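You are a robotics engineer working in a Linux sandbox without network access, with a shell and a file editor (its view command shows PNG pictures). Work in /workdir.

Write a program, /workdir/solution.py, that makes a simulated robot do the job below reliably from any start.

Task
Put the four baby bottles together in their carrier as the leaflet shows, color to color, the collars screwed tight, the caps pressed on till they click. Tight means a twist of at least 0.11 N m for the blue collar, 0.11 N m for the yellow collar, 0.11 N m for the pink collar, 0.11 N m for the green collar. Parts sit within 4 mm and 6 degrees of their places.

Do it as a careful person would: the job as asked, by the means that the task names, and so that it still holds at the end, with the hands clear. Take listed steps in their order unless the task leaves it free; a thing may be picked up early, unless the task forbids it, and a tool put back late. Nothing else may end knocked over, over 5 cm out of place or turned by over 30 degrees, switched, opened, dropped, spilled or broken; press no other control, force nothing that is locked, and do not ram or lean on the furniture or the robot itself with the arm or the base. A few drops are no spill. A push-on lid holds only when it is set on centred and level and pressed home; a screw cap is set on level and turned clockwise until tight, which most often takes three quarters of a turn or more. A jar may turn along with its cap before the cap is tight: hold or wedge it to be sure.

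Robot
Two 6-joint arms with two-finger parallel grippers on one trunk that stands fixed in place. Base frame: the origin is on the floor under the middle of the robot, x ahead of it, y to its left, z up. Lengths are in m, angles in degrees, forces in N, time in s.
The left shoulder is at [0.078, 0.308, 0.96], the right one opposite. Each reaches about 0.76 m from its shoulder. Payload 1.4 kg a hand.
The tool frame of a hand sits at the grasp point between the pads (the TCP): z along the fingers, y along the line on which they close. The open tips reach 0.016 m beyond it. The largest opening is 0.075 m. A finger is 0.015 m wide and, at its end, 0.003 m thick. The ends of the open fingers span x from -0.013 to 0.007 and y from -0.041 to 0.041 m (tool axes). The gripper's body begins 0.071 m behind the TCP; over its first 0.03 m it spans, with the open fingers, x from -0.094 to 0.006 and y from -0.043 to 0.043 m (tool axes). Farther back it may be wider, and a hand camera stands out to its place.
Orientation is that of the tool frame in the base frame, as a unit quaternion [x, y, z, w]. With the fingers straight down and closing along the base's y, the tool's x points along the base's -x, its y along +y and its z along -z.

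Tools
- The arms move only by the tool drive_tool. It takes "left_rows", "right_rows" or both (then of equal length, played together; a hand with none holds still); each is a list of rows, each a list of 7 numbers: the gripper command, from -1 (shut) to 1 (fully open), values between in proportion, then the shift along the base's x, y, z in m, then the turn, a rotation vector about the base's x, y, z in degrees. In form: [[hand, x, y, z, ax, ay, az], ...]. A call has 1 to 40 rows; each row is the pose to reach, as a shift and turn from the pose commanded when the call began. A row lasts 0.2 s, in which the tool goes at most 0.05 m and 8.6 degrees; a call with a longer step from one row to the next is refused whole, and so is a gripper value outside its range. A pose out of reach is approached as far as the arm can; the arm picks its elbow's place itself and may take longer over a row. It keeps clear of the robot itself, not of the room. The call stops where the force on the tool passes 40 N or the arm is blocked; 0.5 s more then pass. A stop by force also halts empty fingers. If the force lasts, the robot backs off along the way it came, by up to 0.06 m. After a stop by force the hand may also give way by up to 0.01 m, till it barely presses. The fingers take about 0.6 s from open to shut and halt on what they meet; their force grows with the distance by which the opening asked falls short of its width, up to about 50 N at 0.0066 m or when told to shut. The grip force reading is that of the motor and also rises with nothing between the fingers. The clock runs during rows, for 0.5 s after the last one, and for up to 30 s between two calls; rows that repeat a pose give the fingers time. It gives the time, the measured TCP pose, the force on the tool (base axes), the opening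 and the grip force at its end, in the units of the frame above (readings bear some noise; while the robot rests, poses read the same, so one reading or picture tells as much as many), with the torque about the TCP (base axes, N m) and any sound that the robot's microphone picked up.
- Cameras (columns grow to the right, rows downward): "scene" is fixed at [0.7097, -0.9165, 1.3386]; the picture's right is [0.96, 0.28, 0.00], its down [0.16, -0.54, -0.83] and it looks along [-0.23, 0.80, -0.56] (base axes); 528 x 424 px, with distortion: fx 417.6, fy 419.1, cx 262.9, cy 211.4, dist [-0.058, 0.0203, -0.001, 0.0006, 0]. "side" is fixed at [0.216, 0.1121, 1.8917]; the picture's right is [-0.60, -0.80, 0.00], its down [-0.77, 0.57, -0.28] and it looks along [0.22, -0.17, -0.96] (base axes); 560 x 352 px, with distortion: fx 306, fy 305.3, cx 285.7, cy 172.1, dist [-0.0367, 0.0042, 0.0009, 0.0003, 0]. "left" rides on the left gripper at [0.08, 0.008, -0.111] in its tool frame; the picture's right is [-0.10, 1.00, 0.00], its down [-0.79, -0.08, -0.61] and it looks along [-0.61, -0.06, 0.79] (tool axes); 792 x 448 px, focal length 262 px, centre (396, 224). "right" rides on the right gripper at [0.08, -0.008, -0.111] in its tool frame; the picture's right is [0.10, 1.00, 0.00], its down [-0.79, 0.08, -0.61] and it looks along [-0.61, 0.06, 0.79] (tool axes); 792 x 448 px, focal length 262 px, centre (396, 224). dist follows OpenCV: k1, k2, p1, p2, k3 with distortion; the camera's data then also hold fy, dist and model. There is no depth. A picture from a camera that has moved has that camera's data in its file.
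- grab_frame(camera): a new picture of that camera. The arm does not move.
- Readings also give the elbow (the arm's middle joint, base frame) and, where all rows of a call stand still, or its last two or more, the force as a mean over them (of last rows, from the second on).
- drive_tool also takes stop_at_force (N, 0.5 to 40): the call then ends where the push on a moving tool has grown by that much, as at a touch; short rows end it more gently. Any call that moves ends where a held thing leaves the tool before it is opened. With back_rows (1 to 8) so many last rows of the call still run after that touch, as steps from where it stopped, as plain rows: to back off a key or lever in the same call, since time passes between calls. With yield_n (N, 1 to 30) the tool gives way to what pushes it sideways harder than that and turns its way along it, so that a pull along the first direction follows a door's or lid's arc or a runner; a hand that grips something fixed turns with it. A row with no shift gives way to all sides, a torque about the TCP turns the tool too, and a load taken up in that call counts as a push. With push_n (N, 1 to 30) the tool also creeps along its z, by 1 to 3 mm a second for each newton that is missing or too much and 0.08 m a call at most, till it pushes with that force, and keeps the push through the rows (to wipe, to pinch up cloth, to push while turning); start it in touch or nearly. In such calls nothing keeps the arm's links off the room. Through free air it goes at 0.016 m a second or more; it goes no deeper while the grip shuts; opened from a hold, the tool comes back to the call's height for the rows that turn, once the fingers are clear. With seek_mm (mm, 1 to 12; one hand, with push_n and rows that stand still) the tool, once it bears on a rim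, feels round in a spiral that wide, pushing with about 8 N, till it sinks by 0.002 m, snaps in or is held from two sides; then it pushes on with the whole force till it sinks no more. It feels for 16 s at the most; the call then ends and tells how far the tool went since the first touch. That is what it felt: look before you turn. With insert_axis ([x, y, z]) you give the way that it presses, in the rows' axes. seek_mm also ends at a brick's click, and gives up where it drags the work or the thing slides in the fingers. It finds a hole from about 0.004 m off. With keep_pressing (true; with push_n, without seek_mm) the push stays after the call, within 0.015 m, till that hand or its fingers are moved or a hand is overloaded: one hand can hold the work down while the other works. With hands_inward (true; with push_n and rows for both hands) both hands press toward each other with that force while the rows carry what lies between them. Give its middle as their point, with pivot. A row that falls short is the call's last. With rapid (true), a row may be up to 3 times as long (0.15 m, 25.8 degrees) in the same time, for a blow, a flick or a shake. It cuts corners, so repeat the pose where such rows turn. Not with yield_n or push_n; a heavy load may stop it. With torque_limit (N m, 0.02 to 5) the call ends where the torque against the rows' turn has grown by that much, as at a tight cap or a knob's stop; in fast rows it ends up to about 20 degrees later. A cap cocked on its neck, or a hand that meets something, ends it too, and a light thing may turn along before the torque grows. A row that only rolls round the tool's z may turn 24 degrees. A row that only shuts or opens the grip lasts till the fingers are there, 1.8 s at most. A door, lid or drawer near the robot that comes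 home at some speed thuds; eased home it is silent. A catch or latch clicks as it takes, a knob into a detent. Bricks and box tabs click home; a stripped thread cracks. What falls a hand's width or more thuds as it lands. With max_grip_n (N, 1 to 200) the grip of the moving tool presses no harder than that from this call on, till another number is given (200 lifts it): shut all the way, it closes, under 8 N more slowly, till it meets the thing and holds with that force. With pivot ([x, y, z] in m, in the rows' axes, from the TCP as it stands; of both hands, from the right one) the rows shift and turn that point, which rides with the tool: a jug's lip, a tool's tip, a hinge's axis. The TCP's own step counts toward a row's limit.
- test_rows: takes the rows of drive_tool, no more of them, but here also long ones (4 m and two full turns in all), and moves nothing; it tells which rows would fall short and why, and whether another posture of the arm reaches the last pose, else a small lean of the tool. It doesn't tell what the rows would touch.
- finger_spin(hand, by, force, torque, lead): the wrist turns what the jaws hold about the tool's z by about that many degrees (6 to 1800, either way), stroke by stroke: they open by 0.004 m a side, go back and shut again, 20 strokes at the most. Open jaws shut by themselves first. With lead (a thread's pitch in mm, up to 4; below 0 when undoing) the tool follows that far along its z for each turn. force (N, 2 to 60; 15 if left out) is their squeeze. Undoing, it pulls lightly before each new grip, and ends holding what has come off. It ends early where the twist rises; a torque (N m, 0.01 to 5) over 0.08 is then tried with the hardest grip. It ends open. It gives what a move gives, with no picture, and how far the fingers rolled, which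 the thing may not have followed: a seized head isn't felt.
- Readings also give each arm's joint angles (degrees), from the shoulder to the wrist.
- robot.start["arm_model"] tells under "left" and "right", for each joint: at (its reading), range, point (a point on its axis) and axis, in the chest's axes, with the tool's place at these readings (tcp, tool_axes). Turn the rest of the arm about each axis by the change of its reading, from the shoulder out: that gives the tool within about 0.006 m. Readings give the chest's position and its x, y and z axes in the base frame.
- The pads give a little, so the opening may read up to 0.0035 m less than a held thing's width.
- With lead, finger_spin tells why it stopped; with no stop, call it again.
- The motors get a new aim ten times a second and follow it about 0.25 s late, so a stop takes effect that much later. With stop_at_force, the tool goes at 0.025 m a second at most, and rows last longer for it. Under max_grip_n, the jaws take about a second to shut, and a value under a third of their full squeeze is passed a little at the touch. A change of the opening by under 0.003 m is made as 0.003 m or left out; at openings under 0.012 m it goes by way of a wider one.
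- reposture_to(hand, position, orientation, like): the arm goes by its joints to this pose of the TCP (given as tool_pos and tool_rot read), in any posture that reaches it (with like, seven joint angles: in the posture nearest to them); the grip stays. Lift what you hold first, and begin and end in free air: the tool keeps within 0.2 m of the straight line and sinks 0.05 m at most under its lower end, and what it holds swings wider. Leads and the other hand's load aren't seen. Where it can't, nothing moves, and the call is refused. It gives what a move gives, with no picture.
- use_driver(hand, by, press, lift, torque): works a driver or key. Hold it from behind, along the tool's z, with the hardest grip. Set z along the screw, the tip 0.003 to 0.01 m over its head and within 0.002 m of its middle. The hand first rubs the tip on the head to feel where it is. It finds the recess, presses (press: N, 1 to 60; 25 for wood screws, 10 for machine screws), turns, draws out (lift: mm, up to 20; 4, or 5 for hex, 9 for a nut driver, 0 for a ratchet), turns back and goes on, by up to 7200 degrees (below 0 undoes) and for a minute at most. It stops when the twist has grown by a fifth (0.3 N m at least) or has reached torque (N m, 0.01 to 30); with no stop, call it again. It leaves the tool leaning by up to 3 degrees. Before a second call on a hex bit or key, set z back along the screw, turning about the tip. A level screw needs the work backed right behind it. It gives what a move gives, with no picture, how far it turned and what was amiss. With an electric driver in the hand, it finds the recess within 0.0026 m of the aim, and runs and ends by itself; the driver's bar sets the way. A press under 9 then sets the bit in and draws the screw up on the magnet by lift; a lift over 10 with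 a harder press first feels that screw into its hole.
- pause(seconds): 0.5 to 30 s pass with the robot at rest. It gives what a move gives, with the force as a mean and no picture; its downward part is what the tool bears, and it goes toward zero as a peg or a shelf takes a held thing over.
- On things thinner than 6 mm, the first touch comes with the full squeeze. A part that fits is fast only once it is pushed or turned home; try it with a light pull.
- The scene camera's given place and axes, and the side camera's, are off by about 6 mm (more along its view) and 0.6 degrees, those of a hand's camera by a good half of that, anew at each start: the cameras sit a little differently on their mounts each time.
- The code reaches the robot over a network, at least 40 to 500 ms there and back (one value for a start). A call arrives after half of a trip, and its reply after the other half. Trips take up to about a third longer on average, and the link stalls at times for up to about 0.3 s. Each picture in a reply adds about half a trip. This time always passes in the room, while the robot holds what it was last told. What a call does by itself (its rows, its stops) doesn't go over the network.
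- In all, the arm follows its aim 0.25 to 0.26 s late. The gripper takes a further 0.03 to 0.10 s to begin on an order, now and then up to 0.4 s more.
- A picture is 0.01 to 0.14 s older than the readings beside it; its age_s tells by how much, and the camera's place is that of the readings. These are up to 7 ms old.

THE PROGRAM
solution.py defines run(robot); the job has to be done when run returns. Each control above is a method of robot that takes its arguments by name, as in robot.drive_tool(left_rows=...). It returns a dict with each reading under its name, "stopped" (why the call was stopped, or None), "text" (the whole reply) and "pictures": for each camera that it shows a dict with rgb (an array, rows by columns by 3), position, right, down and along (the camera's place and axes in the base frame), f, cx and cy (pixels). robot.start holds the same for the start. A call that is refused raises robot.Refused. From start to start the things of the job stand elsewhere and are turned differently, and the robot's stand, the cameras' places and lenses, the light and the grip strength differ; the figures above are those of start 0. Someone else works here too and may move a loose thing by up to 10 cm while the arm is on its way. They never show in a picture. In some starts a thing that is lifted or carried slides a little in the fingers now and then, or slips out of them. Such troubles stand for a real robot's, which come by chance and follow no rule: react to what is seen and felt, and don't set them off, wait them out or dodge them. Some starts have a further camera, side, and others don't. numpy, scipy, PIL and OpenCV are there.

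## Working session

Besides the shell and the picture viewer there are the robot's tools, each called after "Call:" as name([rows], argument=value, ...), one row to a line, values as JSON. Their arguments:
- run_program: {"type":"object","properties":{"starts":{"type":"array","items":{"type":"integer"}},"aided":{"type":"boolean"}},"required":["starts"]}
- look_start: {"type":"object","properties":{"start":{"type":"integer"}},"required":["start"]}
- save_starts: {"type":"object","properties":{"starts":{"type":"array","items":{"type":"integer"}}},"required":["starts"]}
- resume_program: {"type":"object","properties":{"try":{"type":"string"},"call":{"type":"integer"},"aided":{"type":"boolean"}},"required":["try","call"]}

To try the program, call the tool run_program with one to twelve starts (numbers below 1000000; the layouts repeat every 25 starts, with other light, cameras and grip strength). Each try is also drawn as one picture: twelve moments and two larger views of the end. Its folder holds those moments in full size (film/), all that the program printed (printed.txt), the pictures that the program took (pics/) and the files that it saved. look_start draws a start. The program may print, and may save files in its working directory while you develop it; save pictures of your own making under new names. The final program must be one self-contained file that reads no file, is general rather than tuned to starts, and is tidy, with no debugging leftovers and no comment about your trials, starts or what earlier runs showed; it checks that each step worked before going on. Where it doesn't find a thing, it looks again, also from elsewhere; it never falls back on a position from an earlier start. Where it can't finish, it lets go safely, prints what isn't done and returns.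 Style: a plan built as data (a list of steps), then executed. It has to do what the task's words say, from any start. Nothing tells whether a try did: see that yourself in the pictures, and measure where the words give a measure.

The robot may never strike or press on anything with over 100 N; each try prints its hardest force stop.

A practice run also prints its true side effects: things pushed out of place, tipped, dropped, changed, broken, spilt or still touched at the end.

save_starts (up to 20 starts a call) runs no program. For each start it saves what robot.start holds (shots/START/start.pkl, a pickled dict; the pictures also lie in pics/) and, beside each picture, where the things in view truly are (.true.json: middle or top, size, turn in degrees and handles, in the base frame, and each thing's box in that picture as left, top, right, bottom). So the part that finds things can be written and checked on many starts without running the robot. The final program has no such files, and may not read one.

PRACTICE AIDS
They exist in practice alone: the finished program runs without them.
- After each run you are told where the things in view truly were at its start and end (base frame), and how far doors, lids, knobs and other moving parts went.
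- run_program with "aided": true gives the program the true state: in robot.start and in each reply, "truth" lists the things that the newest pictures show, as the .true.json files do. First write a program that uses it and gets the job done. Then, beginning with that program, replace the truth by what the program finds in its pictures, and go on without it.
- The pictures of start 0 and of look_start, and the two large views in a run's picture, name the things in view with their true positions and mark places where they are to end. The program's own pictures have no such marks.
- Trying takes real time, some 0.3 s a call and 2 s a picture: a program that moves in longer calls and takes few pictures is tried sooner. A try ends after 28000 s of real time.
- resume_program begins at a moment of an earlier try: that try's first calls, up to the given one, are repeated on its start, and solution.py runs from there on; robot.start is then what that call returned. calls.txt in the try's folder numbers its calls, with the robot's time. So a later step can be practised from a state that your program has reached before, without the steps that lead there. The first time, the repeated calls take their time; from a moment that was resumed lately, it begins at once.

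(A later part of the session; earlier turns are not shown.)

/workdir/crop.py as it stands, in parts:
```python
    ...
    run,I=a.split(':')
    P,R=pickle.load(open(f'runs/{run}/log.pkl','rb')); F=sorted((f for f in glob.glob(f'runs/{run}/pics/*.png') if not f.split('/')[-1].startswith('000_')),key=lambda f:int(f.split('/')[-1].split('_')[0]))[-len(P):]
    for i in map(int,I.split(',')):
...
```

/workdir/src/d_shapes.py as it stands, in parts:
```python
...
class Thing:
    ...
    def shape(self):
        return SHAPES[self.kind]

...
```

Call:
run_program(starts=[200,201,202,203,204,205,206,207,208,209,210,211])

```text
start 200: the program ran to its end; ended at 1906 s after 970 calls; force stops 0; side effects: none; picture: runs/034_start200/film.png
truly, at the start (base frame, m): bottle carrier middle [0.528, 0.027, 0.758], turned 11.0 degrees; blue baby bottle middle [0.401, 0.335, 0.808], turned -90.0 degrees; vent tube middle [0.465, 0.266, 0.761], turned 4.0 degrees; bottle nipple middle [0.377, -0.288, 0.77], turned 158.0 degrees; yellow baby bottle middle [0.758, 0.158, 0.767], turned 90.0 degrees; vent tube middle [0.582, 0.162, 0.757], turned 162.0 degrees; bottle nipple middle [0.452, -0.312, 0.77], turned -179.0 degrees; pink baby bottle middle [0.52, 0.466, 0.767], turned 179.0 degrees; vent tube middle [0.424, 0.177, 0.759], turned -161.0 degrees; bottle nipple middle [0.53, -0.257, 0.77], turned 77.0 degrees; green baby bottle middle [0.537, 0.277, 0.808], turned -91.0 degrees; vent tube middle [0.357, 0.256, 0.756], turned -156.0 degrees; bottle nipple middle [0.644, -0.176, 0.761], turned 90.0 degrees; blue collar middle [0.557, -0.343, 0.758], turned -174.0 degrees; blue bottle cap middle [0.479, -0.451, 0.774], turned 92.0 degrees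; yellow collar middle [0.396, -0.372, 0.758], turned 92.0 degrees
truly, at the end (base frame, m): bottle carrier middle [0.363, -0.058, 0.758], turned 88.0 degrees; blue baby bottle middle [0.359, -0.18, 0.809], turned 64.0 degrees; vent tube middle [0.368, 0.066, 0.825], turned -106.0 degrees; bottle nipple middle [0.362, -0.099, 0.891], turned 56.0 degrees; yellow baby bottle middle [0.361, -0.1, 0.809], turned 38.0 degrees; vent tube middle [0.365, -0.017, 0.825], turned -76.0 degrees; bottle nipple middle [0.359, -0.179, 0.891], turned 104.0 degrees; pink baby bottle middle [0.365, -0.016, 0.809], turned -135.0 degrees; vent tube middle [0.361, -0.1, 0.825], turned -93.0 degrees; bottle nipple middle [0.365, -0.017, 0.891], turned -1.0 degrees; green baby bottle middle [0.368, 0.065, 0.809], turned 54.0 degrees; vent tube middle [0.359, -0.18, 0.825], turned -116.0 degrees; bottle nipple middle [0.367, 0.066, 0.891], turned -12.0 degrees; blue collar middle [0.359, -0.18, 0.867], turned 70.0 degrees; blue bottle cap middle [0.359, -0.18, 0.895], turned 133.0 degrees; yellow collar middle [0.361, -0.1, 0.867], turned -29.0 degrees
Could not fetch the carrier: the white carrier does not show in the fingers as it should.
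Could not put the yellow bottle: no grasp brings the bottle to its seat.
Could not put the yellow bottle: no grasp brings the bottle to its seat.
Could not put the green nipple: the beige nipple is not where it was.
Could not put the pink collar: no grasp brings the collar to its seat.
Could not put the pink collar: no grasp brings the collar to its seat.
Could not put the yellow cap: the yellow cap does not go onto its seat.
All four bottles are put together.

start 201: the program ran to its end; ended at 1506 s after 760 calls; force stops 0; side effects: none; picture: runs/034_start201/film.png
truly, at the start (base frame, m): bottle carrier middle [0.425, -0.024, 0.758], turned 171.0 degrees; blue baby bottle middle [0.284, 0.306, 0.808], turned 179.0 degrees; vent tube middle [0.216, 0.175, 0.752], turned 173.0 degrees; bottle nipple middle [0.245, -0.257, 0.766], turned -176.0 degrees; yellow baby bottle middle [0.661, 0.253, 0.767], turned -89.0 degrees; vent tube middle [0.419, 0.163, 0.756], turned 7.0 degrees; bottle nipple middle [0.361, -0.257, 0.77], turned -63.0 degrees; pink baby bottle middle [0.486, 0.478, 0.767], turned 176.0 degrees; vent tube middle [0.387, 0.388, 0.757], turned 15.0 degrees; bottle nipple middle [0.305, -0.275, 0.77], turned -175.0 degrees; green baby bottle middle [0.375, 0.265, 0.808], turned -65.0 degrees; vent tube middle [0.504, 0.207, 0.761], turned 9.0 degrees; bottle nipple middle [0.591, -0.267, 0.767], turned 116.0 degrees; blue collar middle [0.467, -0.276, 0.758], turned -102.0 degrees; blue bottle cap middle [0.339, -0.511, 0.765], turned 89.0 degrees; yellow collar middle [0.269, -0.399, 0.758], turned -97.0 degrees
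truly, at the end (base frame, m): bottle carrier middle [0.308, -0.032, 0.758], turned 87.0 degrees; blue baby bottle middle [0.302, -0.154, 0.809], turned -72.0 degrees; vent tube middle [0.315, 0.093, 0.825], turned -172.0 degrees; bottle nipple middle [0.311, 0.009, 0.891], turned 23.0 degrees; yellow baby bottle middle [0.306, -0.072, 0.809], turned 9.0 degrees; vent tube middle [0.307, -0.073, 0.825], turned -88.0 degrees; bottle nipple middle [0.301, -0.153, 0.891], turned 84.0 degrees; pink baby bottle middle [0.311, 0.008, 0.809], turned -26.0 degrees; vent tube middle [0.302, -0.153, 0.825], turned 170.0 degrees; bottle nipple middle [0.307, -0.072, 0.891], turned 80.0 degrees; green baby bottle middle [0.315, 0.092, 0.809], turned -15.0 degrees; vent tube middle [0.311, 0.009, 0.825], turned -66.0 degrees; bottle nipple middle [0.315, 0.093, 0.891], turned -50.0 degrees; blue collar middle [0.302, -0.154, 0.867], turned 50.0 degrees; blue bottle cap middle [0.302, -0.154, 0.895], turned 158.0 degrees; yellow collar middle [0.306, -0.072, 0.867], turned -161.0 degrees
All four bottles are put together.

start 202: the program ran to its end; ended at 1777 s after 882 calls; force stops 0; side effects: none; picture: runs/034_start202/film.png
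truly, at the start (base frame, m): bottle carrier middle [0.342, 0.053, 0.758], turned -157.0 degrees; blue baby bottle middle [0.255, 0.452, 0.808], turned -113.0 degrees; vent tube middle [0.232, 0.297, 0.806], turned 92.0 degrees; bottle nipple middle [0.245, -0.183, 0.77], turned 90.0 degrees; yellow baby bottle middle [0.319, 0.257, 0.808], turned 36.0 degrees; vent tube middle [0.222, 0.376, 0.761], turned -18.0 degrees; bottle nipple middle [0.318, -0.167, 0.77], turned 144.0 degrees; pink baby bottle middle [0.4, 0.444, 0.808], turned -83.0 degrees; vent tube middle [0.331, 0.506, 0.757], turned -16.0 degrees; bottle nipple middle [0.405, -0.183, 0.77], turned 90.0 degrees; green baby bottle middle [0.297, 0.369, 0.808], turned -168.0 degrees; vent tube middle [0.419, 0.315, 0.761], turned 16.0 degrees; bottle nipple middle [0.491, -0.2, 0.77], turned -162.0 degrees; blue collar middle [0.421, -0.249, 0.758], turned 87.0 degrees; blue bottle cap middle [0.317, -0.401, 0.77], turned 0.0 degrees; yellow collar middle [0.245, -0.265, 0.758], turned 90.0 degrees
truly, at the end (base frame, m): bottle carrier middle [0.348, 0.038, 0.758], turned -127.0 degrees; blue baby bottle middle [0.421, 0.137, 0.809], turned 43.0 degrees; vent tube middle [0.421, 0.138, 0.825], turned -104.0 degrees; bottle nipple middle [0.324, 0.006, 0.891], turned -71.0 degrees; yellow baby bottle middle [0.372, 0.072, 0.809], turned -163.0 degrees; vent tube middle [0.272, -0.06, 0.825], turned 128.0 degrees; bottle nipple middle [0.373, 0.073, 0.891], turned 21.0 degrees; pink baby bottle middle [0.323, 0.007, 0.809], turned 64.0 degrees; vent tube middle [0.373, 0.073, 0.825], turned -14.0 degrees; bottle nipple middle [0.421, 0.139, 0.891], turned -10.0 degrees; green baby bottle middle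 [0.272, -0.061, 0.809], turned -21.0 degrees; vent tube middle [0.324, 0.006, 0.825], turned -37.0 degrees; bottle nipple middle [0.271, -0.06, 0.891], turned 80.0 degrees; blue collar middle [0.421, 0.137, 0.867], turned 4.0 degrees; blue bottle cap middle [0.421, 0.137, 0.895], turned 134.0 degrees; yellow collar middle [0.372, 0.072, 0.867], turned -130.0 degrees
Could not put the blue nipple: the fingers did not get hold of the beige nipple.
Could not put the green nipple: stopped in row 3 (right hand): the held thing left the tool; the commanded pose is now the measured one.
Could not put the blue collar: the blue collar is not where it was.
All four bottles are put together.

start 203: the program ran to its end; ended at 1729 s after 920 calls; force stops 0; side effects: none; picture: runs/034_start203/film.png
truly, at the start (base frame, m): bottle carrier middle [0.489, 0.083, 0.758], turned -25.0 degrees; blue baby bottle middle [0.428, 0.567, 0.766], turned -179.0 degrees; vent tube middle [0.335, 0.245, 0.752], turned 72.0 degrees; bottle nipple middle [0.435, -0.175, 0.77], turned -125.0 degrees; yellow baby bottle middle [0.735, 0.362, 0.766], turned 112.0 degrees; vent tube middle [0.368, 0.359, 0.756], turned 101.0 degrees; bottle nipple middle [0.504, -0.159, 0.77], turned -6.0 degrees; pink baby bottle middle [0.511, 0.43, 0.808], turned 176.0 degrees; vent tube middle [0.619, 0.222, 0.756], turned 133.0 degrees; bottle nipple middle [0.555, -0.183, 0.77], turned 90.0 degrees; green baby bottle middle [0.47, 0.331, 0.808], turned -129.0 degrees; vent tube middle [0.427, 0.23, 0.756], turned -127.0 degrees; bottle nipple middle [0.663, -0.155, 0.77], turned 18.0 degrees; blue collar middle [0.555, -0.265, 0.758], turned 90.0 degrees; blue bottle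 cap middle [0.467, -0.38, 0.774], turned -78.0 degrees; yellow collar middle [0.358, -0.263, 0.758], turned -51.0 degrees
truly, at the end (base frame, m): bottle carrier middle [0.437, 0.029, 0.758], turned 60.0 degrees; blue baby bottle middle [0.374, -0.076, 0.809], turned 172.0 degrees; vent tube middle [0.498, 0.134, 0.825], turned 35.0 degrees; bottle nipple middle [0.374, -0.076, 0.891], turned 110.0 degrees; yellow baby bottle middle [0.415, -0.005, 0.809], turned -41.0 degrees; vent tube middle [0.457, 0.065, 0.825], turned -171.0 degrees; bottle nipple middle [0.416, -0.004, 0.891], turned -97.0 degrees; pink baby bottle middle [0.456, 0.065, 0.809], turned 19.0 degrees; vent tube middle [0.416, -0.005, 0.825], turned 123.0 degrees; bottle nipple middle [0.457, 0.066, 0.891], turned -18.0 degrees; green baby bottle middle [0.498, 0.134, 0.809], turned 115.0 degrees; vent tube middle [0.374, -0.076, 0.825], turned 6.0 degrees; bottle nipple middle [0.498, 0.133, 0.891], turned -68.0 degrees; blue collar middle [0.374, -0.076, 0.867], turned -16.0 degrees; blue bottle cap middle [0.374, -0.076, 0.895], turned -39.0 degrees; yellow collar middle [0.415, -0.005, 0.867], turned -139.0 degrees
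Could not put the blue bottle: stopped in row 1 (left hand): the held thing left the tool; the commanded pose is now the measured one.
Could not put the blue tube: the fingers did not get hold of the teal tube.
Could not put the yellow tube: the teal tube is not where it was.
All four bottles are put together.

start 204: the program ran to its end; ended at 1475 s after 794 calls; force stops 0; side effects: none; picture: runs/034_start204/film.png
truly, at the start (base frame, m): bottle carrier middle [0.413, -0.048, 0.758], turned 20.0 degrees; blue baby bottle middle [0.39, 0.486, 0.767], turned -4.0 degrees; vent tube middle [0.276, 0.281, 0.756], turned -82.0 degrees; bottle nipple middle [0.285, -0.255, 0.77], turned -169.0 degrees; yellow baby bottle middle [0.52, 0.265, 0.808], turned -95.0 degrees; vent tube middle [0.337, 0.153, 0.756], turned -156.0 degrees; bottle nipple middle [0.464, -0.514, 0.761], turned 104.0 degrees; pink baby bottle middle [0.446, 0.473, 0.766], turned 176.0 degrees; vent tube middle [0.459, 0.166, 0.759], turned 129.0 degrees; bottle nipple middle [0.455, -0.283, 0.77], turned 90.0 degrees; green baby bottle middle [0.359, 0.265, 0.808], turned 82.0 degrees; vent tube middle [0.548, 0.182, 0.759], turned -60.0 degrees; bottle nipple middle [0.539, -0.2, 0.761], turned 67.0 degrees; blue collar middle [0.454, -0.352, 0.758], turned 25.0 degrees; blue bottle cap middle [0.375, -0.447, 0.774], turned 90.0 degrees; yellow collar middle [0.275, -0.321, 0.758], turned -55.0 degrees
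truly, at the end (base frame, m): bottle carrier middle [0.371, -0.044, 0.758], turned -40.0 degrees; blue baby bottle middle [0.278, 0.035, 0.809], turned 138.0 degrees; vent tube middle [0.401, -0.072, 0.825], turned 31.0 degrees; bottle nipple middle [0.34, -0.016, 0.891], turned 43.0 degrees; yellow baby bottle middle [0.34, -0.017, 0.809], turned 71.0 degrees; vent tube middle [0.279, 0.035, 0.825], turned 165.0 degrees; bottle nipple middle [0.401, -0.072, 0.891], turned -25.0 degrees; pink baby bottle middle [0.401, -0.071, 0.809], turned -113.0 degrees; vent tube middle [0.34, -0.016, 0.825], turned -99.0 degrees; bottle nipple middle [0.279, 0.036, 0.891], turned 12.0 degrees; green baby bottle middle [0.464, -0.124, 0.809], turned -105.0 degrees; vent tube middle [0.465, -0.124, 0.825], turned -7.0 degrees; bottle nipple middle [0.465, -0.124, 0.891], turned -85.0 degrees; blue collar middle [0.278, 0.035, 0.867], turned -9.0 degrees; blue bottle cap middle [0.278, 0.035, 0.895], turned 172.0 degrees; yellow collar middle [0.34, -0.017, 0.867], turned -169.0 degrees
Could not put the yellow tube: the fingers did not get hold of the teal tube.
All four bottles are put together.

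start 205: the program ran to its end; ended at 1568 s after 848 calls; force stops 0; side effects: none; picture: runs/034_start205/film.png
truly, at the start (base frame, m): bottle carrier middle [0.365, 0.158, 0.758], turned -21.0 degrees; blue baby bottle middle [0.281, 0.562, 0.808], turned 175.0 degrees; vent tube middle [0.27, 0.41, 0.761], turned -98.0 degrees; bottle nipple middle [0.236, -0.082, 0.77], turned 40.0 degrees; yellow baby bottle middle [0.467, 0.459, 0.808], turned -92.0 degrees; vent tube middle [0.372, 0.388, 0.761], turned -159.0 degrees; bottle nipple middle [0.32, -0.086, 0.77], turned -28.0 degrees; pink baby bottle middle [0.37, 0.67, 0.766], turned 5.0 degrees; vent tube middle [0.221, 0.473, 0.756], turned -82.0 degrees; bottle nipple middle [0.395, -0.112, 0.77], turned 8.0 degrees; green baby bottle middle [0.393, 0.481, 0.808], turned -164.0 degrees; vent tube middle [0.321, 0.489, 0.761], turned -34.0 degrees; bottle nipple middle [0.522, -0.076, 0.77], turned 144.0 degrees; blue collar middle [0.494, -0.244, 0.758], turned -74.0 degrees; blue bottle cap middle [0.309, -0.286, 0.774], turned 179.0 degrees; yellow collar middle [0.233, -0.195, 0.758], turned 104.0 degrees
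truly, at the end (base frame, m): bottle carrier middle [0.346, 0.135, 0.758], turned -81.0 degrees; blue baby bottle middle [0.326, 0.257, 0.809], turned -28.0 degrees; vent tube middle [0.352, 0.095, 0.825], turned -132.0 degrees; yellow baby bottle middle [0.34, 0.176, 0.809], turned 80.0 degrees; vent tube middle [0.34, 0.177, 0.825], turned -60.0 degrees; bottle nipple middle [0.341, 0.176, 0.891], turned -133.0 degrees; pink baby bottle middle [0.353, 0.095, 0.809], turned 159.0 degrees; vent tube middle [0.365, 0.015, 0.825], turned -79.0 degrees; bottle nipple middle [0.352, 0.096, 0.891], turned -103.0 degrees; green baby bottle middle [0.364, 0.015, 0.809], turned 17.0 degrees; vent tube middle [0.326, 0.258, 0.825], turned -118.0 degrees; bottle nipple middle [0.365, 0.015, 0.891], turned 55.0 degrees; blue collar middle [0.326, 0.257, 0.867], turned 148.0 degrees; blue bottle cap middle [0.326, 0.257, 0.895], turned -129.0 degrees; yellow collar middle [0.34, 0.176, 0.867], turned -37.0 degrees; yellow bottle cap middle [0.34, 0.176, 0.895], turned 111.0 degrees
Could not put the green tube: no grasp brings the tube to its seat.
Could not put the green tube: no grasp brings the tube to its seat.
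Could not put the pink cap: the pink cap does not go onto its seat.
All four bottles are put together.

start 206: the program ran to its end; ended at 1688 s after 830 calls; force stops 0; side effects: none; picture: runs/034_start206/film.png
truly, at the start (base frame, m): bottle carrier middle [0.508, -0.037, 0.758], turned -152.0 degrees; blue baby bottle middle [0.366, 0.464, 0.767], turned -1.0 degrees; vent tube middle [0.329, 0.236, 0.753], turned 99.0 degrees; bottle nipple middle [0.622, -0.503, 0.765], turned 165.0 degrees; yellow baby bottle middle [0.634, 0.23, 0.808], turned 97.0 degrees; vent tube middle [0.475, 0.141, 0.756], turned 142.0 degrees; bottle nipple middle [0.344, -0.25, 0.766], turned -167.0 degrees; pink baby bottle middle [0.487, 0.366, 0.808], turned 148.0 degrees; vent tube middle [0.553, 0.178, 0.759], turned 154.0 degrees; bottle nipple middle [0.539, -0.306, 0.77], turned 64.0 degrees; green baby bottle middle [0.505, 0.266, 0.808], turned 99.0 degrees; vent tube middle [0.449, 0.253, 0.761], turned -161.0 degrees; bottle nipple middle [0.68, -0.246, 0.766], turned 70.0 degrees; blue collar middle [0.555, -0.365, 0.758], turned 90.0 degrees; blue bottle cap middle [0.465, -0.481, 0.774], turned -5.0 degrees; yellow collar middle [0.37, -0.353, 0.758], turned -153.0 degrees
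truly, at the end (base frame, m): bottle carrier middle [0.385, -0.059, 0.758], turned -80.0 degrees; blue baby bottle middle [0.364, 0.063, 0.809], turned 136.0 degrees; vent tube middle [0.377, -0.018, 0.825], turned -86.0 degrees; bottle nipple middle [0.392, -0.098, 0.891], turned 122.0 degrees; yellow baby bottle middle [0.378, -0.017, 0.809], turned -100.0 degrees; vent tube middle [0.406, -0.178, 0.825], turned -52.0 degrees; bottle nipple middle [0.378, -0.017, 0.891], turned 116.0 degrees; pink baby bottle middle [0.393, -0.098, 0.809], turned -44.0 degrees; vent tube middle [0.392, -0.098, 0.825], turned -102.0 degrees; bottle nipple middle [0.364, 0.065, 0.891], turned 9.0 degrees; green baby bottle middle [0.407, -0.179, 0.809], turned -86.0 degrees; vent tube middle [0.363, 0.064, 0.825], turned -51.0 degrees; bottle nipple middle [0.406, -0.178, 0.891], turned -59.0 degrees; blue collar middle [0.364, 0.063, 0.867], turned 18.0 degrees; blue bottle cap middle [0.364, 0.063, 0.895], turned 73.0 degrees; yellow collar middle [0.378, -0.017, 0.867], turned 122.0 degrees
Could not put the pink collar: the pink collar lies a little differently.
Could not put the green collar: the green collar is not where it was.
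Could not put the pink collar: the pink collar lies a little differently.
Could not put the pink collar: the pink collar lies a little differently.
Could not put the pink collar: the pink collar lies a little differently.
Could not put the pink collar: the pink collar lies a little differently.
Could not put the pink collar: the pink collar lies a little differently.
All four bottles are put together.

start 207: the program ran to its end; ended at 1402 s after 766 calls; force stops 0; side effects: none; picture: runs/034_start207/film.png
truly, at the start (base frame, m): bottle carrier middle [0.398, -0.096, 0.758], turned -78.0 degrees; blue baby bottle middle [0.284, 0.314, 0.808], turned 67.0 degrees; vent tube middle [0.262, 0.185, 0.757], turned 101.0 degrees; bottle nipple middle [0.314, -0.374, 0.77], turned -174.0 degrees; yellow baby bottle middle [0.491, 0.21, 0.808], turned -171.0 degrees; vent tube middle [0.448, 0.114, 0.759], turned -123.0 degrees; bottle nipple middle [0.38, -0.302, 0.77], turned 96.0 degrees; pink baby bottle middle [0.391, 0.43, 0.766], turned 4.0 degrees; vent tube middle [0.582, 0.085, 0.752], turned -63.0 degrees; bottle nipple middle [0.364, -0.493, 0.77], turned 147.0 degrees; green baby bottle middle [0.409, 0.256, 0.808], turned 69.0 degrees; vent tube middle [0.335, 0.246, 0.761], turned 31.0 degrees; bottle nipple middle [0.581, -0.299, 0.766], turned 20.0 degrees; blue collar middle [0.462, -0.351, 0.758], turned -46.0 degrees; blue bottle cap middle [0.382, -0.56, 0.765], turned -19.0 degrees; yellow collar middle [0.247, -0.39, 0.756], turned -94.0 degrees
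truly, at the end (base frame, m): bottle carrier middle [0.398, -0.096, 0.758], turned -78.0 degrees; blue baby bottle middle [0.373, 0.025, 0.809], turned -94.0 degrees; vent tube middle [0.39, -0.055, 0.825], turned -71.0 degrees; bottle nipple middle [0.389, -0.055, 0.891], turned 121.0 degrees; yellow baby bottle middle [0.39, -0.055, 0.809], turned 33.0 degrees; vent tube middle [0.406, -0.135, 0.825], turned 3.0 degrees; bottle nipple middle [0.406, -0.135, 0.891], turned 6.0 degrees; pink baby bottle middle [0.405, -0.135, 0.809], turned 116.0 degrees; vent tube middle [0.421, -0.217, 0.825], turned 43.0 degrees; bottle nipple middle [0.374, 0.026, 0.891], turned 131.0 degrees; green baby bottle middle [0.422, -0.217, 0.809], turned -130.0 degrees; vent tube middle [0.374, 0.025, 0.825], turned -59.0 degrees; bottle nipple middle [0.421, -0.217, 0.891], turned -143.0 degrees; blue collar middle [0.373, 0.025, 0.867], turned -118.0 degrees; blue bottle cap middle [0.373, 0.025, 0.895], turned 77.0 degrees; yellow collar middle [0.39, -0.055, 0.867], turned -52.0 degrees
Could not put the green tube: the teal tube cannot be set down as it is held.
All four bottles are put together.

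start 208: the program ran to its end; ended at 1658 s after 922 calls; force stops 0; side effects: none; picture: runs/034_start208/film.png
truly, at the start (base frame, m): bottle carrier middle [0.393, 0.118, 0.758], turned 45.0 degrees; blue baby bottle middle [0.256, 0.449, 0.808], turned -161.0 degrees; vent tube middle [0.25, 0.296, 0.752], turned -128.0 degrees; bottle nipple middle [0.281, -0.104, 0.77], turned -108.0 degrees; yellow baby bottle middle [0.556, 0.345, 0.808], turned -29.0 degrees; vent tube middle [0.32, 0.554, 0.756], turned -164.0 degrees; bottle nipple middle [0.375, -0.133, 0.77], turned 90.0 degrees; pink baby bottle middle [0.413, 0.545, 0.808], turned 73.0 degrees; vent tube middle [0.434, 0.345, 0.761], turned 102.0 degrees; bottle nipple middle [0.534, -0.325, 0.77], turned 176.0 degrees; green baby bottle middle [0.37, 0.459, 0.808], turned -103.0 degrees; vent tube middle [0.443, 0.426, 0.761], turned -144.0 degrees; bottle nipple middle [0.489, -0.131, 0.77], turned 89.0 degrees; blue collar middle [0.493, -0.249, 0.758], turned 144.0 degrees; blue bottle cap middle [0.373, -0.28, 0.774], turned -173.0 degrees; yellow collar middle [0.295, -0.215, 0.758], turned 90.0 degrees
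truly, at the end (base frame, m): bottle carrier middle [0.392, 0.118, 0.758], turned 45.0 degrees; blue baby bottle middle [0.306, 0.032, 0.809], turned -14.0 degrees; vent tube middle [0.363, 0.091, 0.825], turned -115.0 degrees; bottle nipple middle [0.306, 0.032, 0.891], turned 115.0 degrees; yellow baby bottle middle [0.364, 0.09, 0.809], turned -144.0 degrees; vent tube middle [0.421, 0.147, 0.825], turned -94.0 degrees; bottle nipple middle [0.363, 0.091, 0.891], turned -9.0 degrees; pink baby bottle middle [0.421, 0.147, 0.809], turned -116.0 degrees; vent tube middle [0.48, 0.206, 0.825], turned -90.0 degrees; bottle nipple middle [0.48, 0.206, 0.891], turned 72.0 degrees; green baby bottle middle [0.479, 0.206, 0.809], turned 65.0 degrees; vent tube middle [0.306, 0.031, 0.825], turned -105.0 degrees; blue collar middle [0.306, 0.032, 0.867], turned 57.0 degrees; blue bottle cap middle [0.306, 0.032, 0.895], turned -122.0 degrees; yellow collar middle [0.364, 0.09, 0.867], turned -24.0 degrees; yellow bottle cap middle [0.364, 0.09, 0.895], turned -143.0 degrees
Could not put the yellow tube: the teal tube is not where it was.
Could not put the green cap: the green cap cannot be set down as it is held.
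All four bottles are put together.

start 209: the program ran to its end; ended at 1844 s after 827 calls; force stops 0; side effects: none; picture: runs/034_start209/film.png
truly, at the start (base frame, m): bottle carrier middle [0.413, 0.109, 0.758], turned -164.0 degrees; blue baby bottle middle [0.274, 0.479, 0.808], turned -158.0 degrees; vent tube middle [0.464, 0.391, 0.761], turned -88.0 degrees; bottle nipple middle [0.295, -0.133, 0.77], turned 90.0 degrees; yellow baby bottle middle [0.555, 0.41, 0.808], turned -25.0 degrees; vent tube middle [0.376, 0.347, 0.806], turned 90.0 degrees; bottle nipple middle [0.401, -0.143, 0.77], turned 154.0 degrees; pink baby bottle middle [0.423, 0.622, 0.766], turned 3.0 degrees; vent tube middle [0.294, 0.403, 0.759], turned -100.0 degrees; bottle nipple middle [0.455, -0.133, 0.77], turned 90.0 degrees; green baby bottle middle [0.397, 0.459, 0.808], turned 2.0 degrees; vent tube middle [0.603, 0.304, 0.752], turned -36.0 degrees; bottle nipple middle [0.551, -0.111, 0.77], turned 134.0 degrees; blue collar middle [0.27, -0.284, 0.758], turned 85.0 degrees; blue bottle cap middle [0.382, -0.356, 0.77], turned -8.0 degrees; yellow collar middle [0.295, -0.215, 0.758], turned 90.0 degrees
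truly, at the end (base frame, m): bottle carrier middle [0.338, 0.087, 0.758], turned -80.0 degrees; blue baby bottle middle [0.319, 0.209, 0.809], turned 10.0 degrees; vent tube middle [0.331, 0.129, 0.825], turned -28.0 degrees; bottle nipple middle [0.319, 0.209, 0.891], turned -5.0 degrees; yellow baby bottle middle [0.331, 0.129, 0.809], turned 141.0 degrees; vent tube middle [0.319, 0.209, 0.825], turned -75.0 degrees; bottle nipple middle [0.343, 0.049, 0.891], turned 72.0 degrees; pink baby bottle middle [0.344, 0.048, 0.809], turned -175.0 degrees; vent tube middle [0.344, 0.048, 0.825], turned -73.0 degrees; bottle nipple middle [0.359, -0.032, 0.891], turned -33.0 degrees; green baby bottle middle [0.359, -0.033, 0.809], turned 147.0 degrees; vent tube middle [0.359, -0.032, 0.825], turned 97.0 degrees; bottle nipple middle [0.332, 0.129, 0.891], turned 32.0 degrees; blue collar middle [0.319, 0.209, 0.867], turned 6.0 degrees; blue bottle cap middle [0.319, 0.209, 0.895], turned 125.0 degrees; yellow collar middle [0.331, 0.129, 0.867], turned -38.0 degrees
Could not put the green nipple: the fingers did not get hold of the beige nipple.
Could not put the pink cap: the pink cap does not sit right.
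All four bottles are put together.

start 210: the program ran to its end; ended at 1747 s after 854 calls; force stops 0; side effects: none; picture: runs/034_start210/film.png
truly, at the start (base frame, m): bottle carrier middle [0.484, 0.157, 0.758], turned -179.0 degrees; blue baby bottle middle [0.324, 0.493, 0.808], turned 61.0 degrees; vent tube middle [0.514, 0.399, 0.761], turned -141.0 degrees; bottle nipple middle [0.308, -0.155, 0.77], turned 64.0 degrees; yellow baby bottle middle [0.702, 0.408, 0.767], turned -86.0 degrees; vent tube middle [0.323, 0.306, 0.756], turned -112.0 degrees; bottle nipple middle [0.49, -0.367, 0.761], turned -73.0 degrees; pink baby bottle middle [0.476, 0.495, 0.808], turned 13.0 degrees; vent tube middle [0.386, 0.3, 0.757], turned 164.0 degrees; bottle nipple middle [0.391, -0.114, 0.77], turned 112.0 degrees; green baby bottle middle [0.426, 0.408, 0.808], turned -66.0 degrees; vent tube middle [0.606, 0.235, 0.752], turned 48.0 degrees; bottle nipple middle [0.676, -0.172, 0.761], turned 126.0 degrees; blue collar middle [0.505, -0.215, 0.758], turned 90.0 degrees; blue bottle cap middle [0.429, -0.274, 0.774], turned 145.0 degrees; yellow collar middle [0.345, -0.215, 0.758], turned 90.0 degrees
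truly, at the end (base frame, m): bottle carrier middle [0.388, 0.087, 0.758], turned -120.0 degrees; blue baby bottle middle [0.449, 0.195, 0.809], turned -118.0 degrees; vent tube middle [0.449, 0.194, 0.825], turned -56.0 degrees; bottle nipple middle [0.326, -0.02, 0.891], turned -63.0 degrees; yellow baby bottle middle [0.408, 0.122, 0.809], turned 162.0 degrees; vent tube middle [0.326, -0.02, 0.825], turned -80.0 degrees; bottle nipple middle [0.368, 0.052, 0.891], turned -153.0 degrees; pink baby bottle middle [0.368, 0.053, 0.809], turned 150.0 degrees; vent tube middle [0.407, 0.122, 0.825], turned -146.0 degrees; bottle nipple middle [0.407, 0.122, 0.891], turned -97.0 degrees; green baby bottle middle [0.326, -0.02, 0.809], turned 94.0 degrees; vent tube middle [0.367, 0.052, 0.825], turned 148.0 degrees; bottle nipple middle [0.45, 0.194, 0.891], turned 8.0 degrees; blue collar middle [0.449, 0.195, 0.867], turned 79.0 degrees; blue bottle cap middle [0.449, 0.195, 0.895], turned -163.0 degrees; yellow collar middle [0.408, 0.122, 0.867], turned -103.0 degrees
Could not fetch the carrier: the white carrier does not show in the fingers as it should.
Could not put the blue nipple: the fingers did not get hold of the beige nipple.
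All four bottles are put together.

start 211: the program ran to its end; ended at 1461 s after 744 calls; force stops 0; side effects: none; picture: runs/034_start211/film.png
truly, at the start (base frame, m): bottle carrier middle [0.486, -0.023, 0.758], turned 0.0 degrees; blue baby bottle middle [0.354, 0.284, 0.808], turned 31.0 degrees; vent tube middle [0.385, 0.093, 0.756], turned -130.0 degrees; bottle nipple middle [0.31, -0.321, 0.77], turned -2.0 degrees; yellow baby bottle middle [0.609, 0.206, 0.808], turned 81.0 degrees; vent tube middle [0.519, 0.095, 0.757], turned 120.0 degrees; bottle nipple middle [0.435, -0.341, 0.77], turned 167.0 degrees; pink baby bottle middle [0.477, 0.303, 0.808], turned -9.0 degrees; vent tube middle [0.524, 0.21, 0.761], turned 63.0 degrees; bottle nipple middle [0.503, -0.33, 0.77], turned 91.0 degrees; green baby bottle middle [0.38, 0.187, 0.808], turned -39.0 degrees; vent tube middle [0.615, 0.111, 0.758], turned 161.0 degrees; bottle nipple middle [0.602, -0.203, 0.761], turned 87.0 degrees; blue collar middle [0.505, -0.412, 0.758], turned 91.0 degrees; blue bottle cap middle [0.426, -0.495, 0.774], turned 91.0 degrees; yellow collar middle [0.345, -0.415, 0.758], turned 91.0 degrees
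truly, at the end (base frame, m): bottle carrier middle [0.36, -0.108, 0.758], turned -72.0 degrees; blue baby bottle middle [0.322, 0.01, 0.809], turned -137.0 degrees; vent tube middle [0.322, 0.01, 0.825], turned -7.0 degrees; bottle nipple middle [0.322, 0.01, 0.891], turned -69.0 degrees; yellow baby bottle middle [0.348, -0.069, 0.809], turned -100.0 degrees; vent tube middle [0.371, -0.145, 0.825], turned -46.0 degrees; bottle nipple middle [0.372, -0.145, 0.891], turned 54.0 degrees; pink baby bottle middle [0.372, -0.146, 0.809], turned 158.0 degrees; vent tube middle [0.396, -0.224, 0.825], turned -136.0 degrees; bottle nipple middle [0.347, -0.069, 0.891], turned 1.0 degrees; green baby bottle middle [0.396, -0.225, 0.809], turned 146.0 degrees; vent tube middle [0.347, -0.069, 0.825], turned -57.0 degrees; bottle nipple middle [0.397, -0.224, 0.891], turned -43.0 degrees; blue collar middle [0.322, 0.01, 0.867], turned 31.0 degrees; blue bottle cap middle [0.322, 0.01, 0.895], turned 171.0 degrees; yellow collar middle [0.348, -0.069, 0.867], turned 23.0 degrees
All four bottles are put together.
```

View /workdir/runs/034_start200/film.png

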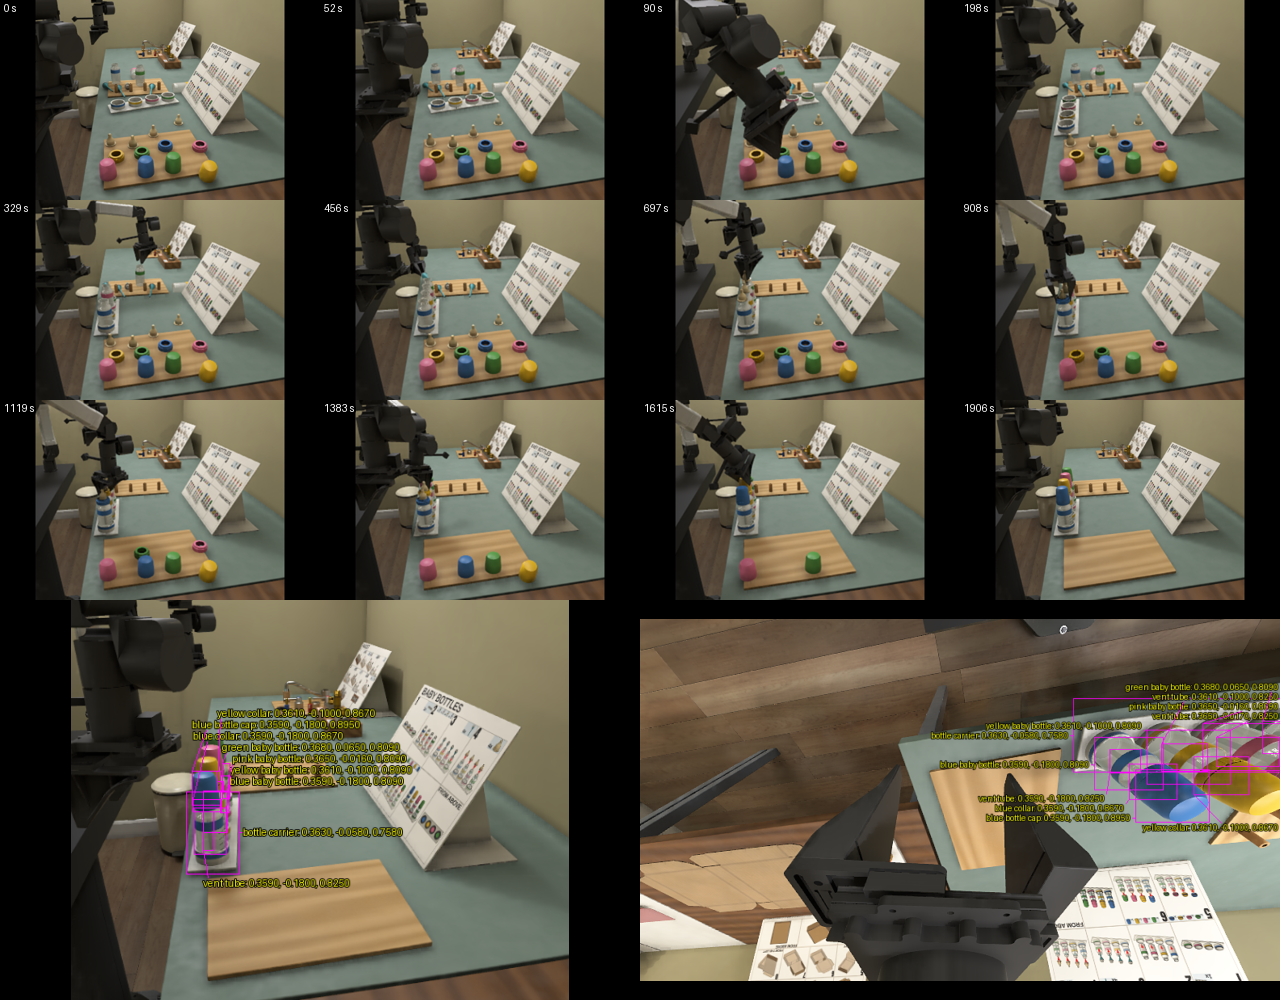

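```bash
cd /workdir; ls runs/034_start200 runs/034_start200/film; ls runs/034_start200/pics | tail -5; tail -12 runs/034_start200/calls.txt | cut -c1-250; cat runs/034_start200/printed.txt
```

```text
runs/034_start200:
calls.txt
film
film.png
pics
printed.txt
solution.py

runs/034_start200/film:
00_0s.png
01_52s.png
02_90s.png
03_198s.png
04_329s.png
05_456s.png
06_697s.png
07_908s.png
08_1119s.png
09_1383s.png
10_1615s.png
11_1906s.png
989_left.png
996_left.json
996_left.png
999_right.json
999_right.png
959 1879.4 s drive_tool
960 1881.8 s drive_tool
961 1883.3 s drive_tool
962 1885.7 s drive_tool
963 1885.9 s grab_frame
964 1888.7 s drive_tool
965 1888.9 s grab_frame
966 1893.2 s drive_tool
967 1893.5 s grab_frame
968 1896.1 s drive_tool
969 1896.4 s grab_frame
970 1905.8 s drive_tool
Could not fetch the carrier: the white carrier does not show in the fingers as it should.
Could not put the yellow bottle: no grasp brings the bottle to its seat.
Could not put the yellow bottle: no grasp brings the bottle to its seat.
Could not put the green nipple: the beige nipple is not where it was.
Could not put the pink collar: no grasp brings the collar to its seat.
Could not put the pink collar: no grasp brings the collar to its seat.
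Could not put the yellow cap: the yellow cap does not go onto its seat.
All four bottles are put together.
```

```bash
cd /workdir; cat > ends.py <<'E'
"""ends.py NNN OUT : for each start, crops of the last three hand pictures around the four caps"""
import sys,glob,cv2,numpy as np,os,json
tiles=[]
for run in sorted(glob.glob(f'runs/{sys.argv[1]}_start*')):
    pics=sorted(glob.glob(run+'/pics/*.png'),key=lambda p:int(os.path.basename(p).split('_')[0]))[-3:]
    best=None
    for p in pics:
        im=cv2.imread(p); hsv=cv2.cvtColor(im,cv2.COLOR_BGR2HSV); h,s,v=hsv.transpose(2,0,1)
        pts=[]
        for lo,hi in ((100,118),(19,30),(160,176),(45,70)):
            m=np.uint8((h>=lo)&(h<=hi)&(s>(150 if lo==19 else 90))&(v>50)); n,l,st,c=cv2.connectedComponentsWithStats(cv2.morphologyEx(m,cv2.MORPH_OPEN,np.ones((7,7))))
            if n>1: k=1+st[1:,4].argmax(); pts.append((*c[k],st[k,4]))
        pts=np.array(pts); score=(len(pts),np.ptp(pts[:,0]))
        if best is None or score>best[0]: best=(score,im,pts[:,:2].mean(0))
    _,im,c=best; x=int(np.clip(c[0]-170,0,im.shape[1]-340)); y=int(np.clip(c[1]-110,0,im.shape[0]-260))
    t=cv2.resize(im[y:y+260,x:x+340],None,fx=1.2,fy=1.2,interpolation=cv2.INTER_CUBIC); cv2.putText(t,run[-3:],(4,20),0,.7,(255,255,255),2); tiles.append(t)
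while len(tiles)%4: tiles.append(np.zeros_like(tiles[0]))
cv2.imwrite(sys.argv[2],np.vstack([np.hstack(tiles[i:i+4]) for i in range(0,len(tiles),4)]))
E
python ends.py 034 tmp/ends.png
```

```text
(no output)
```

View /workdir/tmp/ends.png

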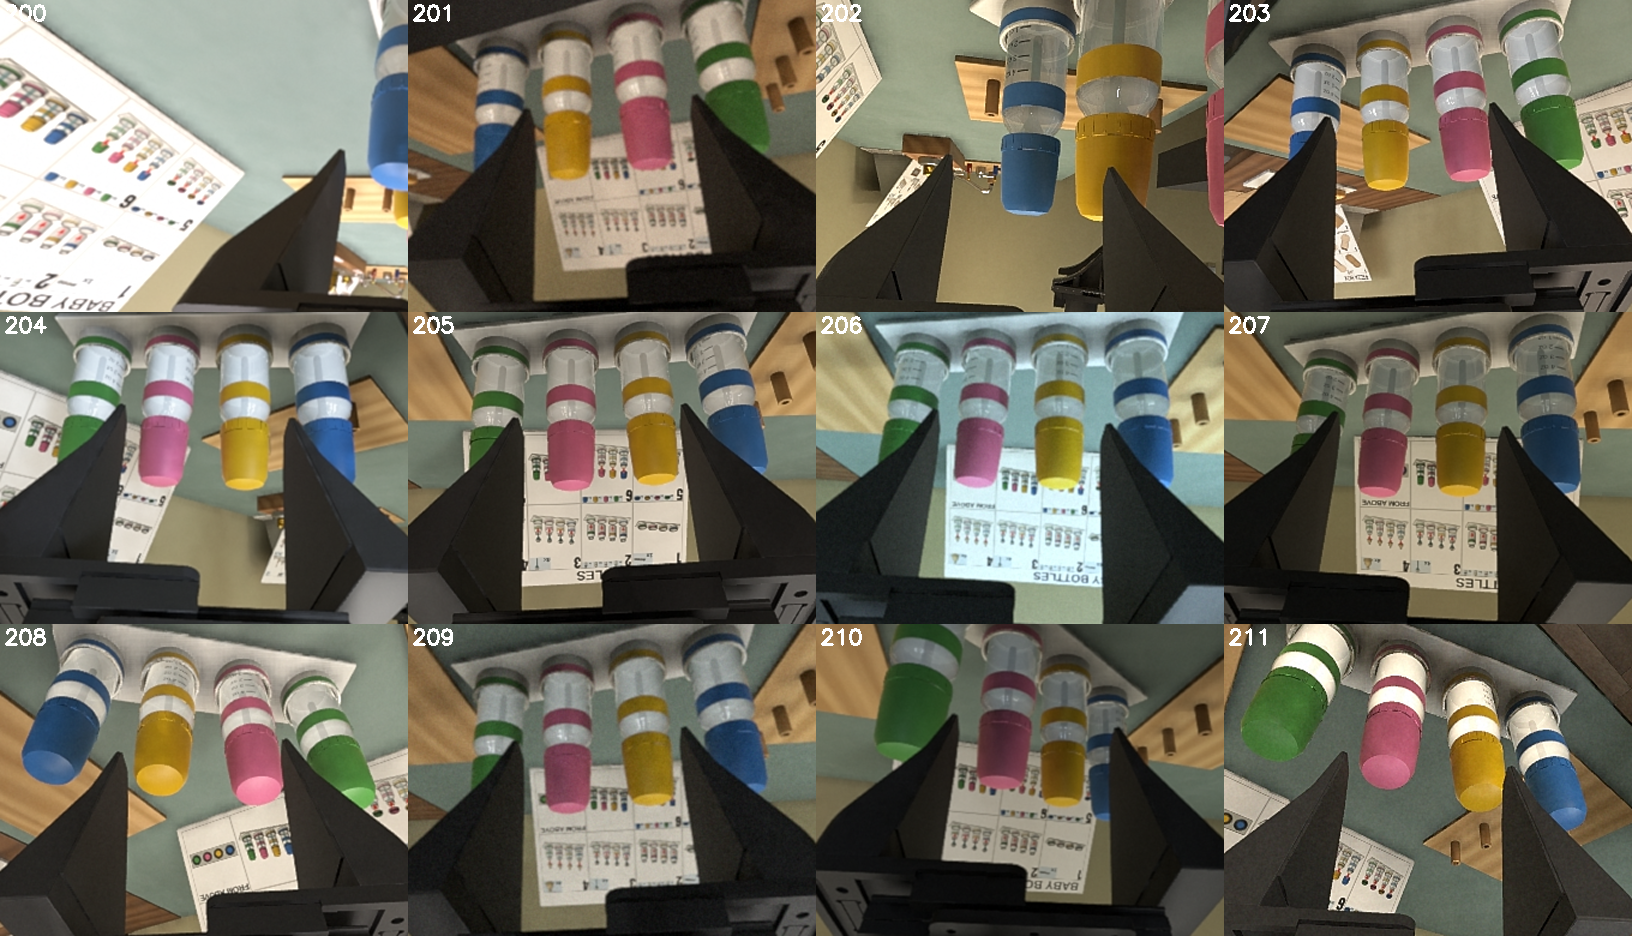

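```bash
cd /workdir; grep -h "does not show" runs/03[23]_start*/printed.txt; ls runs/034_start206/pics | grep png | sort -n | tr '\n' ' ' | cut -c1-3000; echo; cat runs/034_start206/pics/$(ls runs/034_start206/pics | grep json | sort -n | sed -n 50p); grep -v "drive_tool$\|grab_frame$" runs/034_start206/calls.txt | head
```

```text
221 p74 Could not put the green tube: the teal tube does not show in the fingers as it should.
315 p101 Could not put the pink nipple: the beige nipple does not show in the fingers as it should.
000_left.png 000_right.png 000_scene.png 000_side.png 005_left.png 007_left.png 009_left.png 012_left.png 015_left.png 017_left.png 020_left.png 022_left.png 025_left.png 027_left.png 030_left.png 032_left.png 035_left.png 037_left.png 041_right.png 043_right.png 046_right.png 048_right.png 051_right.png 054_right.png 056_right.png 059_right.png 061_right.png 064_right.png 066_right.png 069_right.png 071_right.png 074_right.png 078_right.png 086_right.png 089_right.png 096_right.png 100_left.png 108_left.png 111_left.png 113_left.png 118_left.png 121_left.png 123_left.png 129_left.png 131_left.png 134_left.png 138_left.png 142_left.png 144_left.png 152_left.png 154_left.png 157_left.png 161_left.png 164_left.png 167_left.png 173_left.png 176_left.png 178_left.png 182_left.png 185_left.png 189_left.png 196_left.png 199_left.png 201_left.png 207_left.png 210_left.png 215_left.png 217_left.png 219_left.png 226_left.png 228_left.png 230_left.png 237_left.png 239_left.png 241_left.png 248_left.png 250_left.png 252_left.png 259_left.png 261_left.png 267_left.png 271_right.png 277_right.png 279_right.png 281_right.png 288_right.png 290_right.png 297_right.png 300_right.png 302_right.png 306_right.png 309_right.png 311_right.png 318_right.png 320_right.png 322_right.png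 326_right.png 329_right.png 331_right.png 339_right.png 341_right.png 343_right.png 347_right.png 350_right.png 353_right.png 358_right.png 360_right.png 362_right.png 366_right.png 369_right.png 371_right.png 378_right.png 380_right.png 382_right.png 386_right.png 389_right.png 392_left.png 442_left.png 445_right.png 451_right.png 453_right.png 455_right.png 459_right.png 462_right.png 466_left.png 514_left.png 517_right.png 519_right.png 521_right.png 523_right.png 526_right.png 528_right.png 530_right.png 532_right.png 534_right.png 536_right.png 538_right.png 540_right.png 542_right.png 544_right.png 546_right.png 548_right.png 550_right.png 552_right.png 554_right.png 557_left.png 560_left.png 562_left.png 564_left.png 566_left.png 568_left.png 570_left.png 572_left.png 574_left.png 576_left.png 578_left.png 580_left.png 582_left.png 584_left.png 588_right.png 590_right.png 592_right.png 594_right.png 596_right.png 602_right.png 604_right.png 606_right.png 610_right.png 613_right.png 615_right.png 663_right.png 665_right.png 667_right.png 669_right.png 671_right.png 673_right.png 675_right.png 677_right.png 680_right.png 682_right.png 684_right.png 686_right.png 688_right.png 690_right.png 692_right.png 694_right.png 696_right.png 698_right.png 704_right.png 706_right.png 708_right.png 712_right.png 715_right.png 717_right.png 765_right.png 767_right.png 774_right.png 776_right.png 778_right.png 783_right.png 786_right.png 789_left.png 796_left.png 799_right.png 806_right.png 808_right.png 810_right.png 814_right.png 817_right.png 819_right.png 827_right.png 829_right.png 835_right.png 837_right.png 839_right.png 843_right.png 846_right.png 848_right.png 855_right.png 857_right.png 8

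{"position": [0.3659, 0.3615, 0.9661], "right": [-0.0224, 0.9994, 0.0285], "down": [0.4801, -0.0142, 0.877], "along": [0.8769, 0.0333, -0.4795], "f": 261.6, "cx": 396.0, "cy": 224.0, "age_s": 0.053}
```

```bash
cd /workdir; cat montage.py; d=runs/034_start206/pics; python montage.py tmp/m.png 3 0.65 $d/517_right.png $d/519_right.png $d/521_right.png $d/523_right.png $d/526_right.png $d/588_right.png $d/663_right.png $d/671_right.png $d/680_right.png $d/688_right.png $d/696_right.png $d/698_right.png
```

```text
import sys, cv2, numpy as np
def montage(ims, cols):
    h=max(i.shape[0] for i in ims); w=max(i.shape[1] for i in ims)
    rows=(len(ims)+cols-1)//cols
    M=np.zeros((rows*h,cols*w,3),np.uint8)
    for k,i in enumerate(ims):
        r,c=divmod(k,cols); M[r*h:r*h+i.shape[0],c*w:c*w+i.shape[1]]=i
    return M
if __name__=='__main__':
    out=sys.argv[1]; cols=int(sys.argv[2]); sc=float(sys.argv[3])
    ims=[]
    for f in sys.argv[4:]:
        i=cv2.imread(f); i=cv2.resize(i,None,fx=sc,fy=sc,interpolation=cv2.INTER_CUBIC if sc>1 else cv2.INTER_AREA)
        cv2.putText(i,f[-28:],(3,12),0,0.4,(0,255,255),1); ims.append(i)
    cv2.imwrite(out,montage(ims,cols))
```

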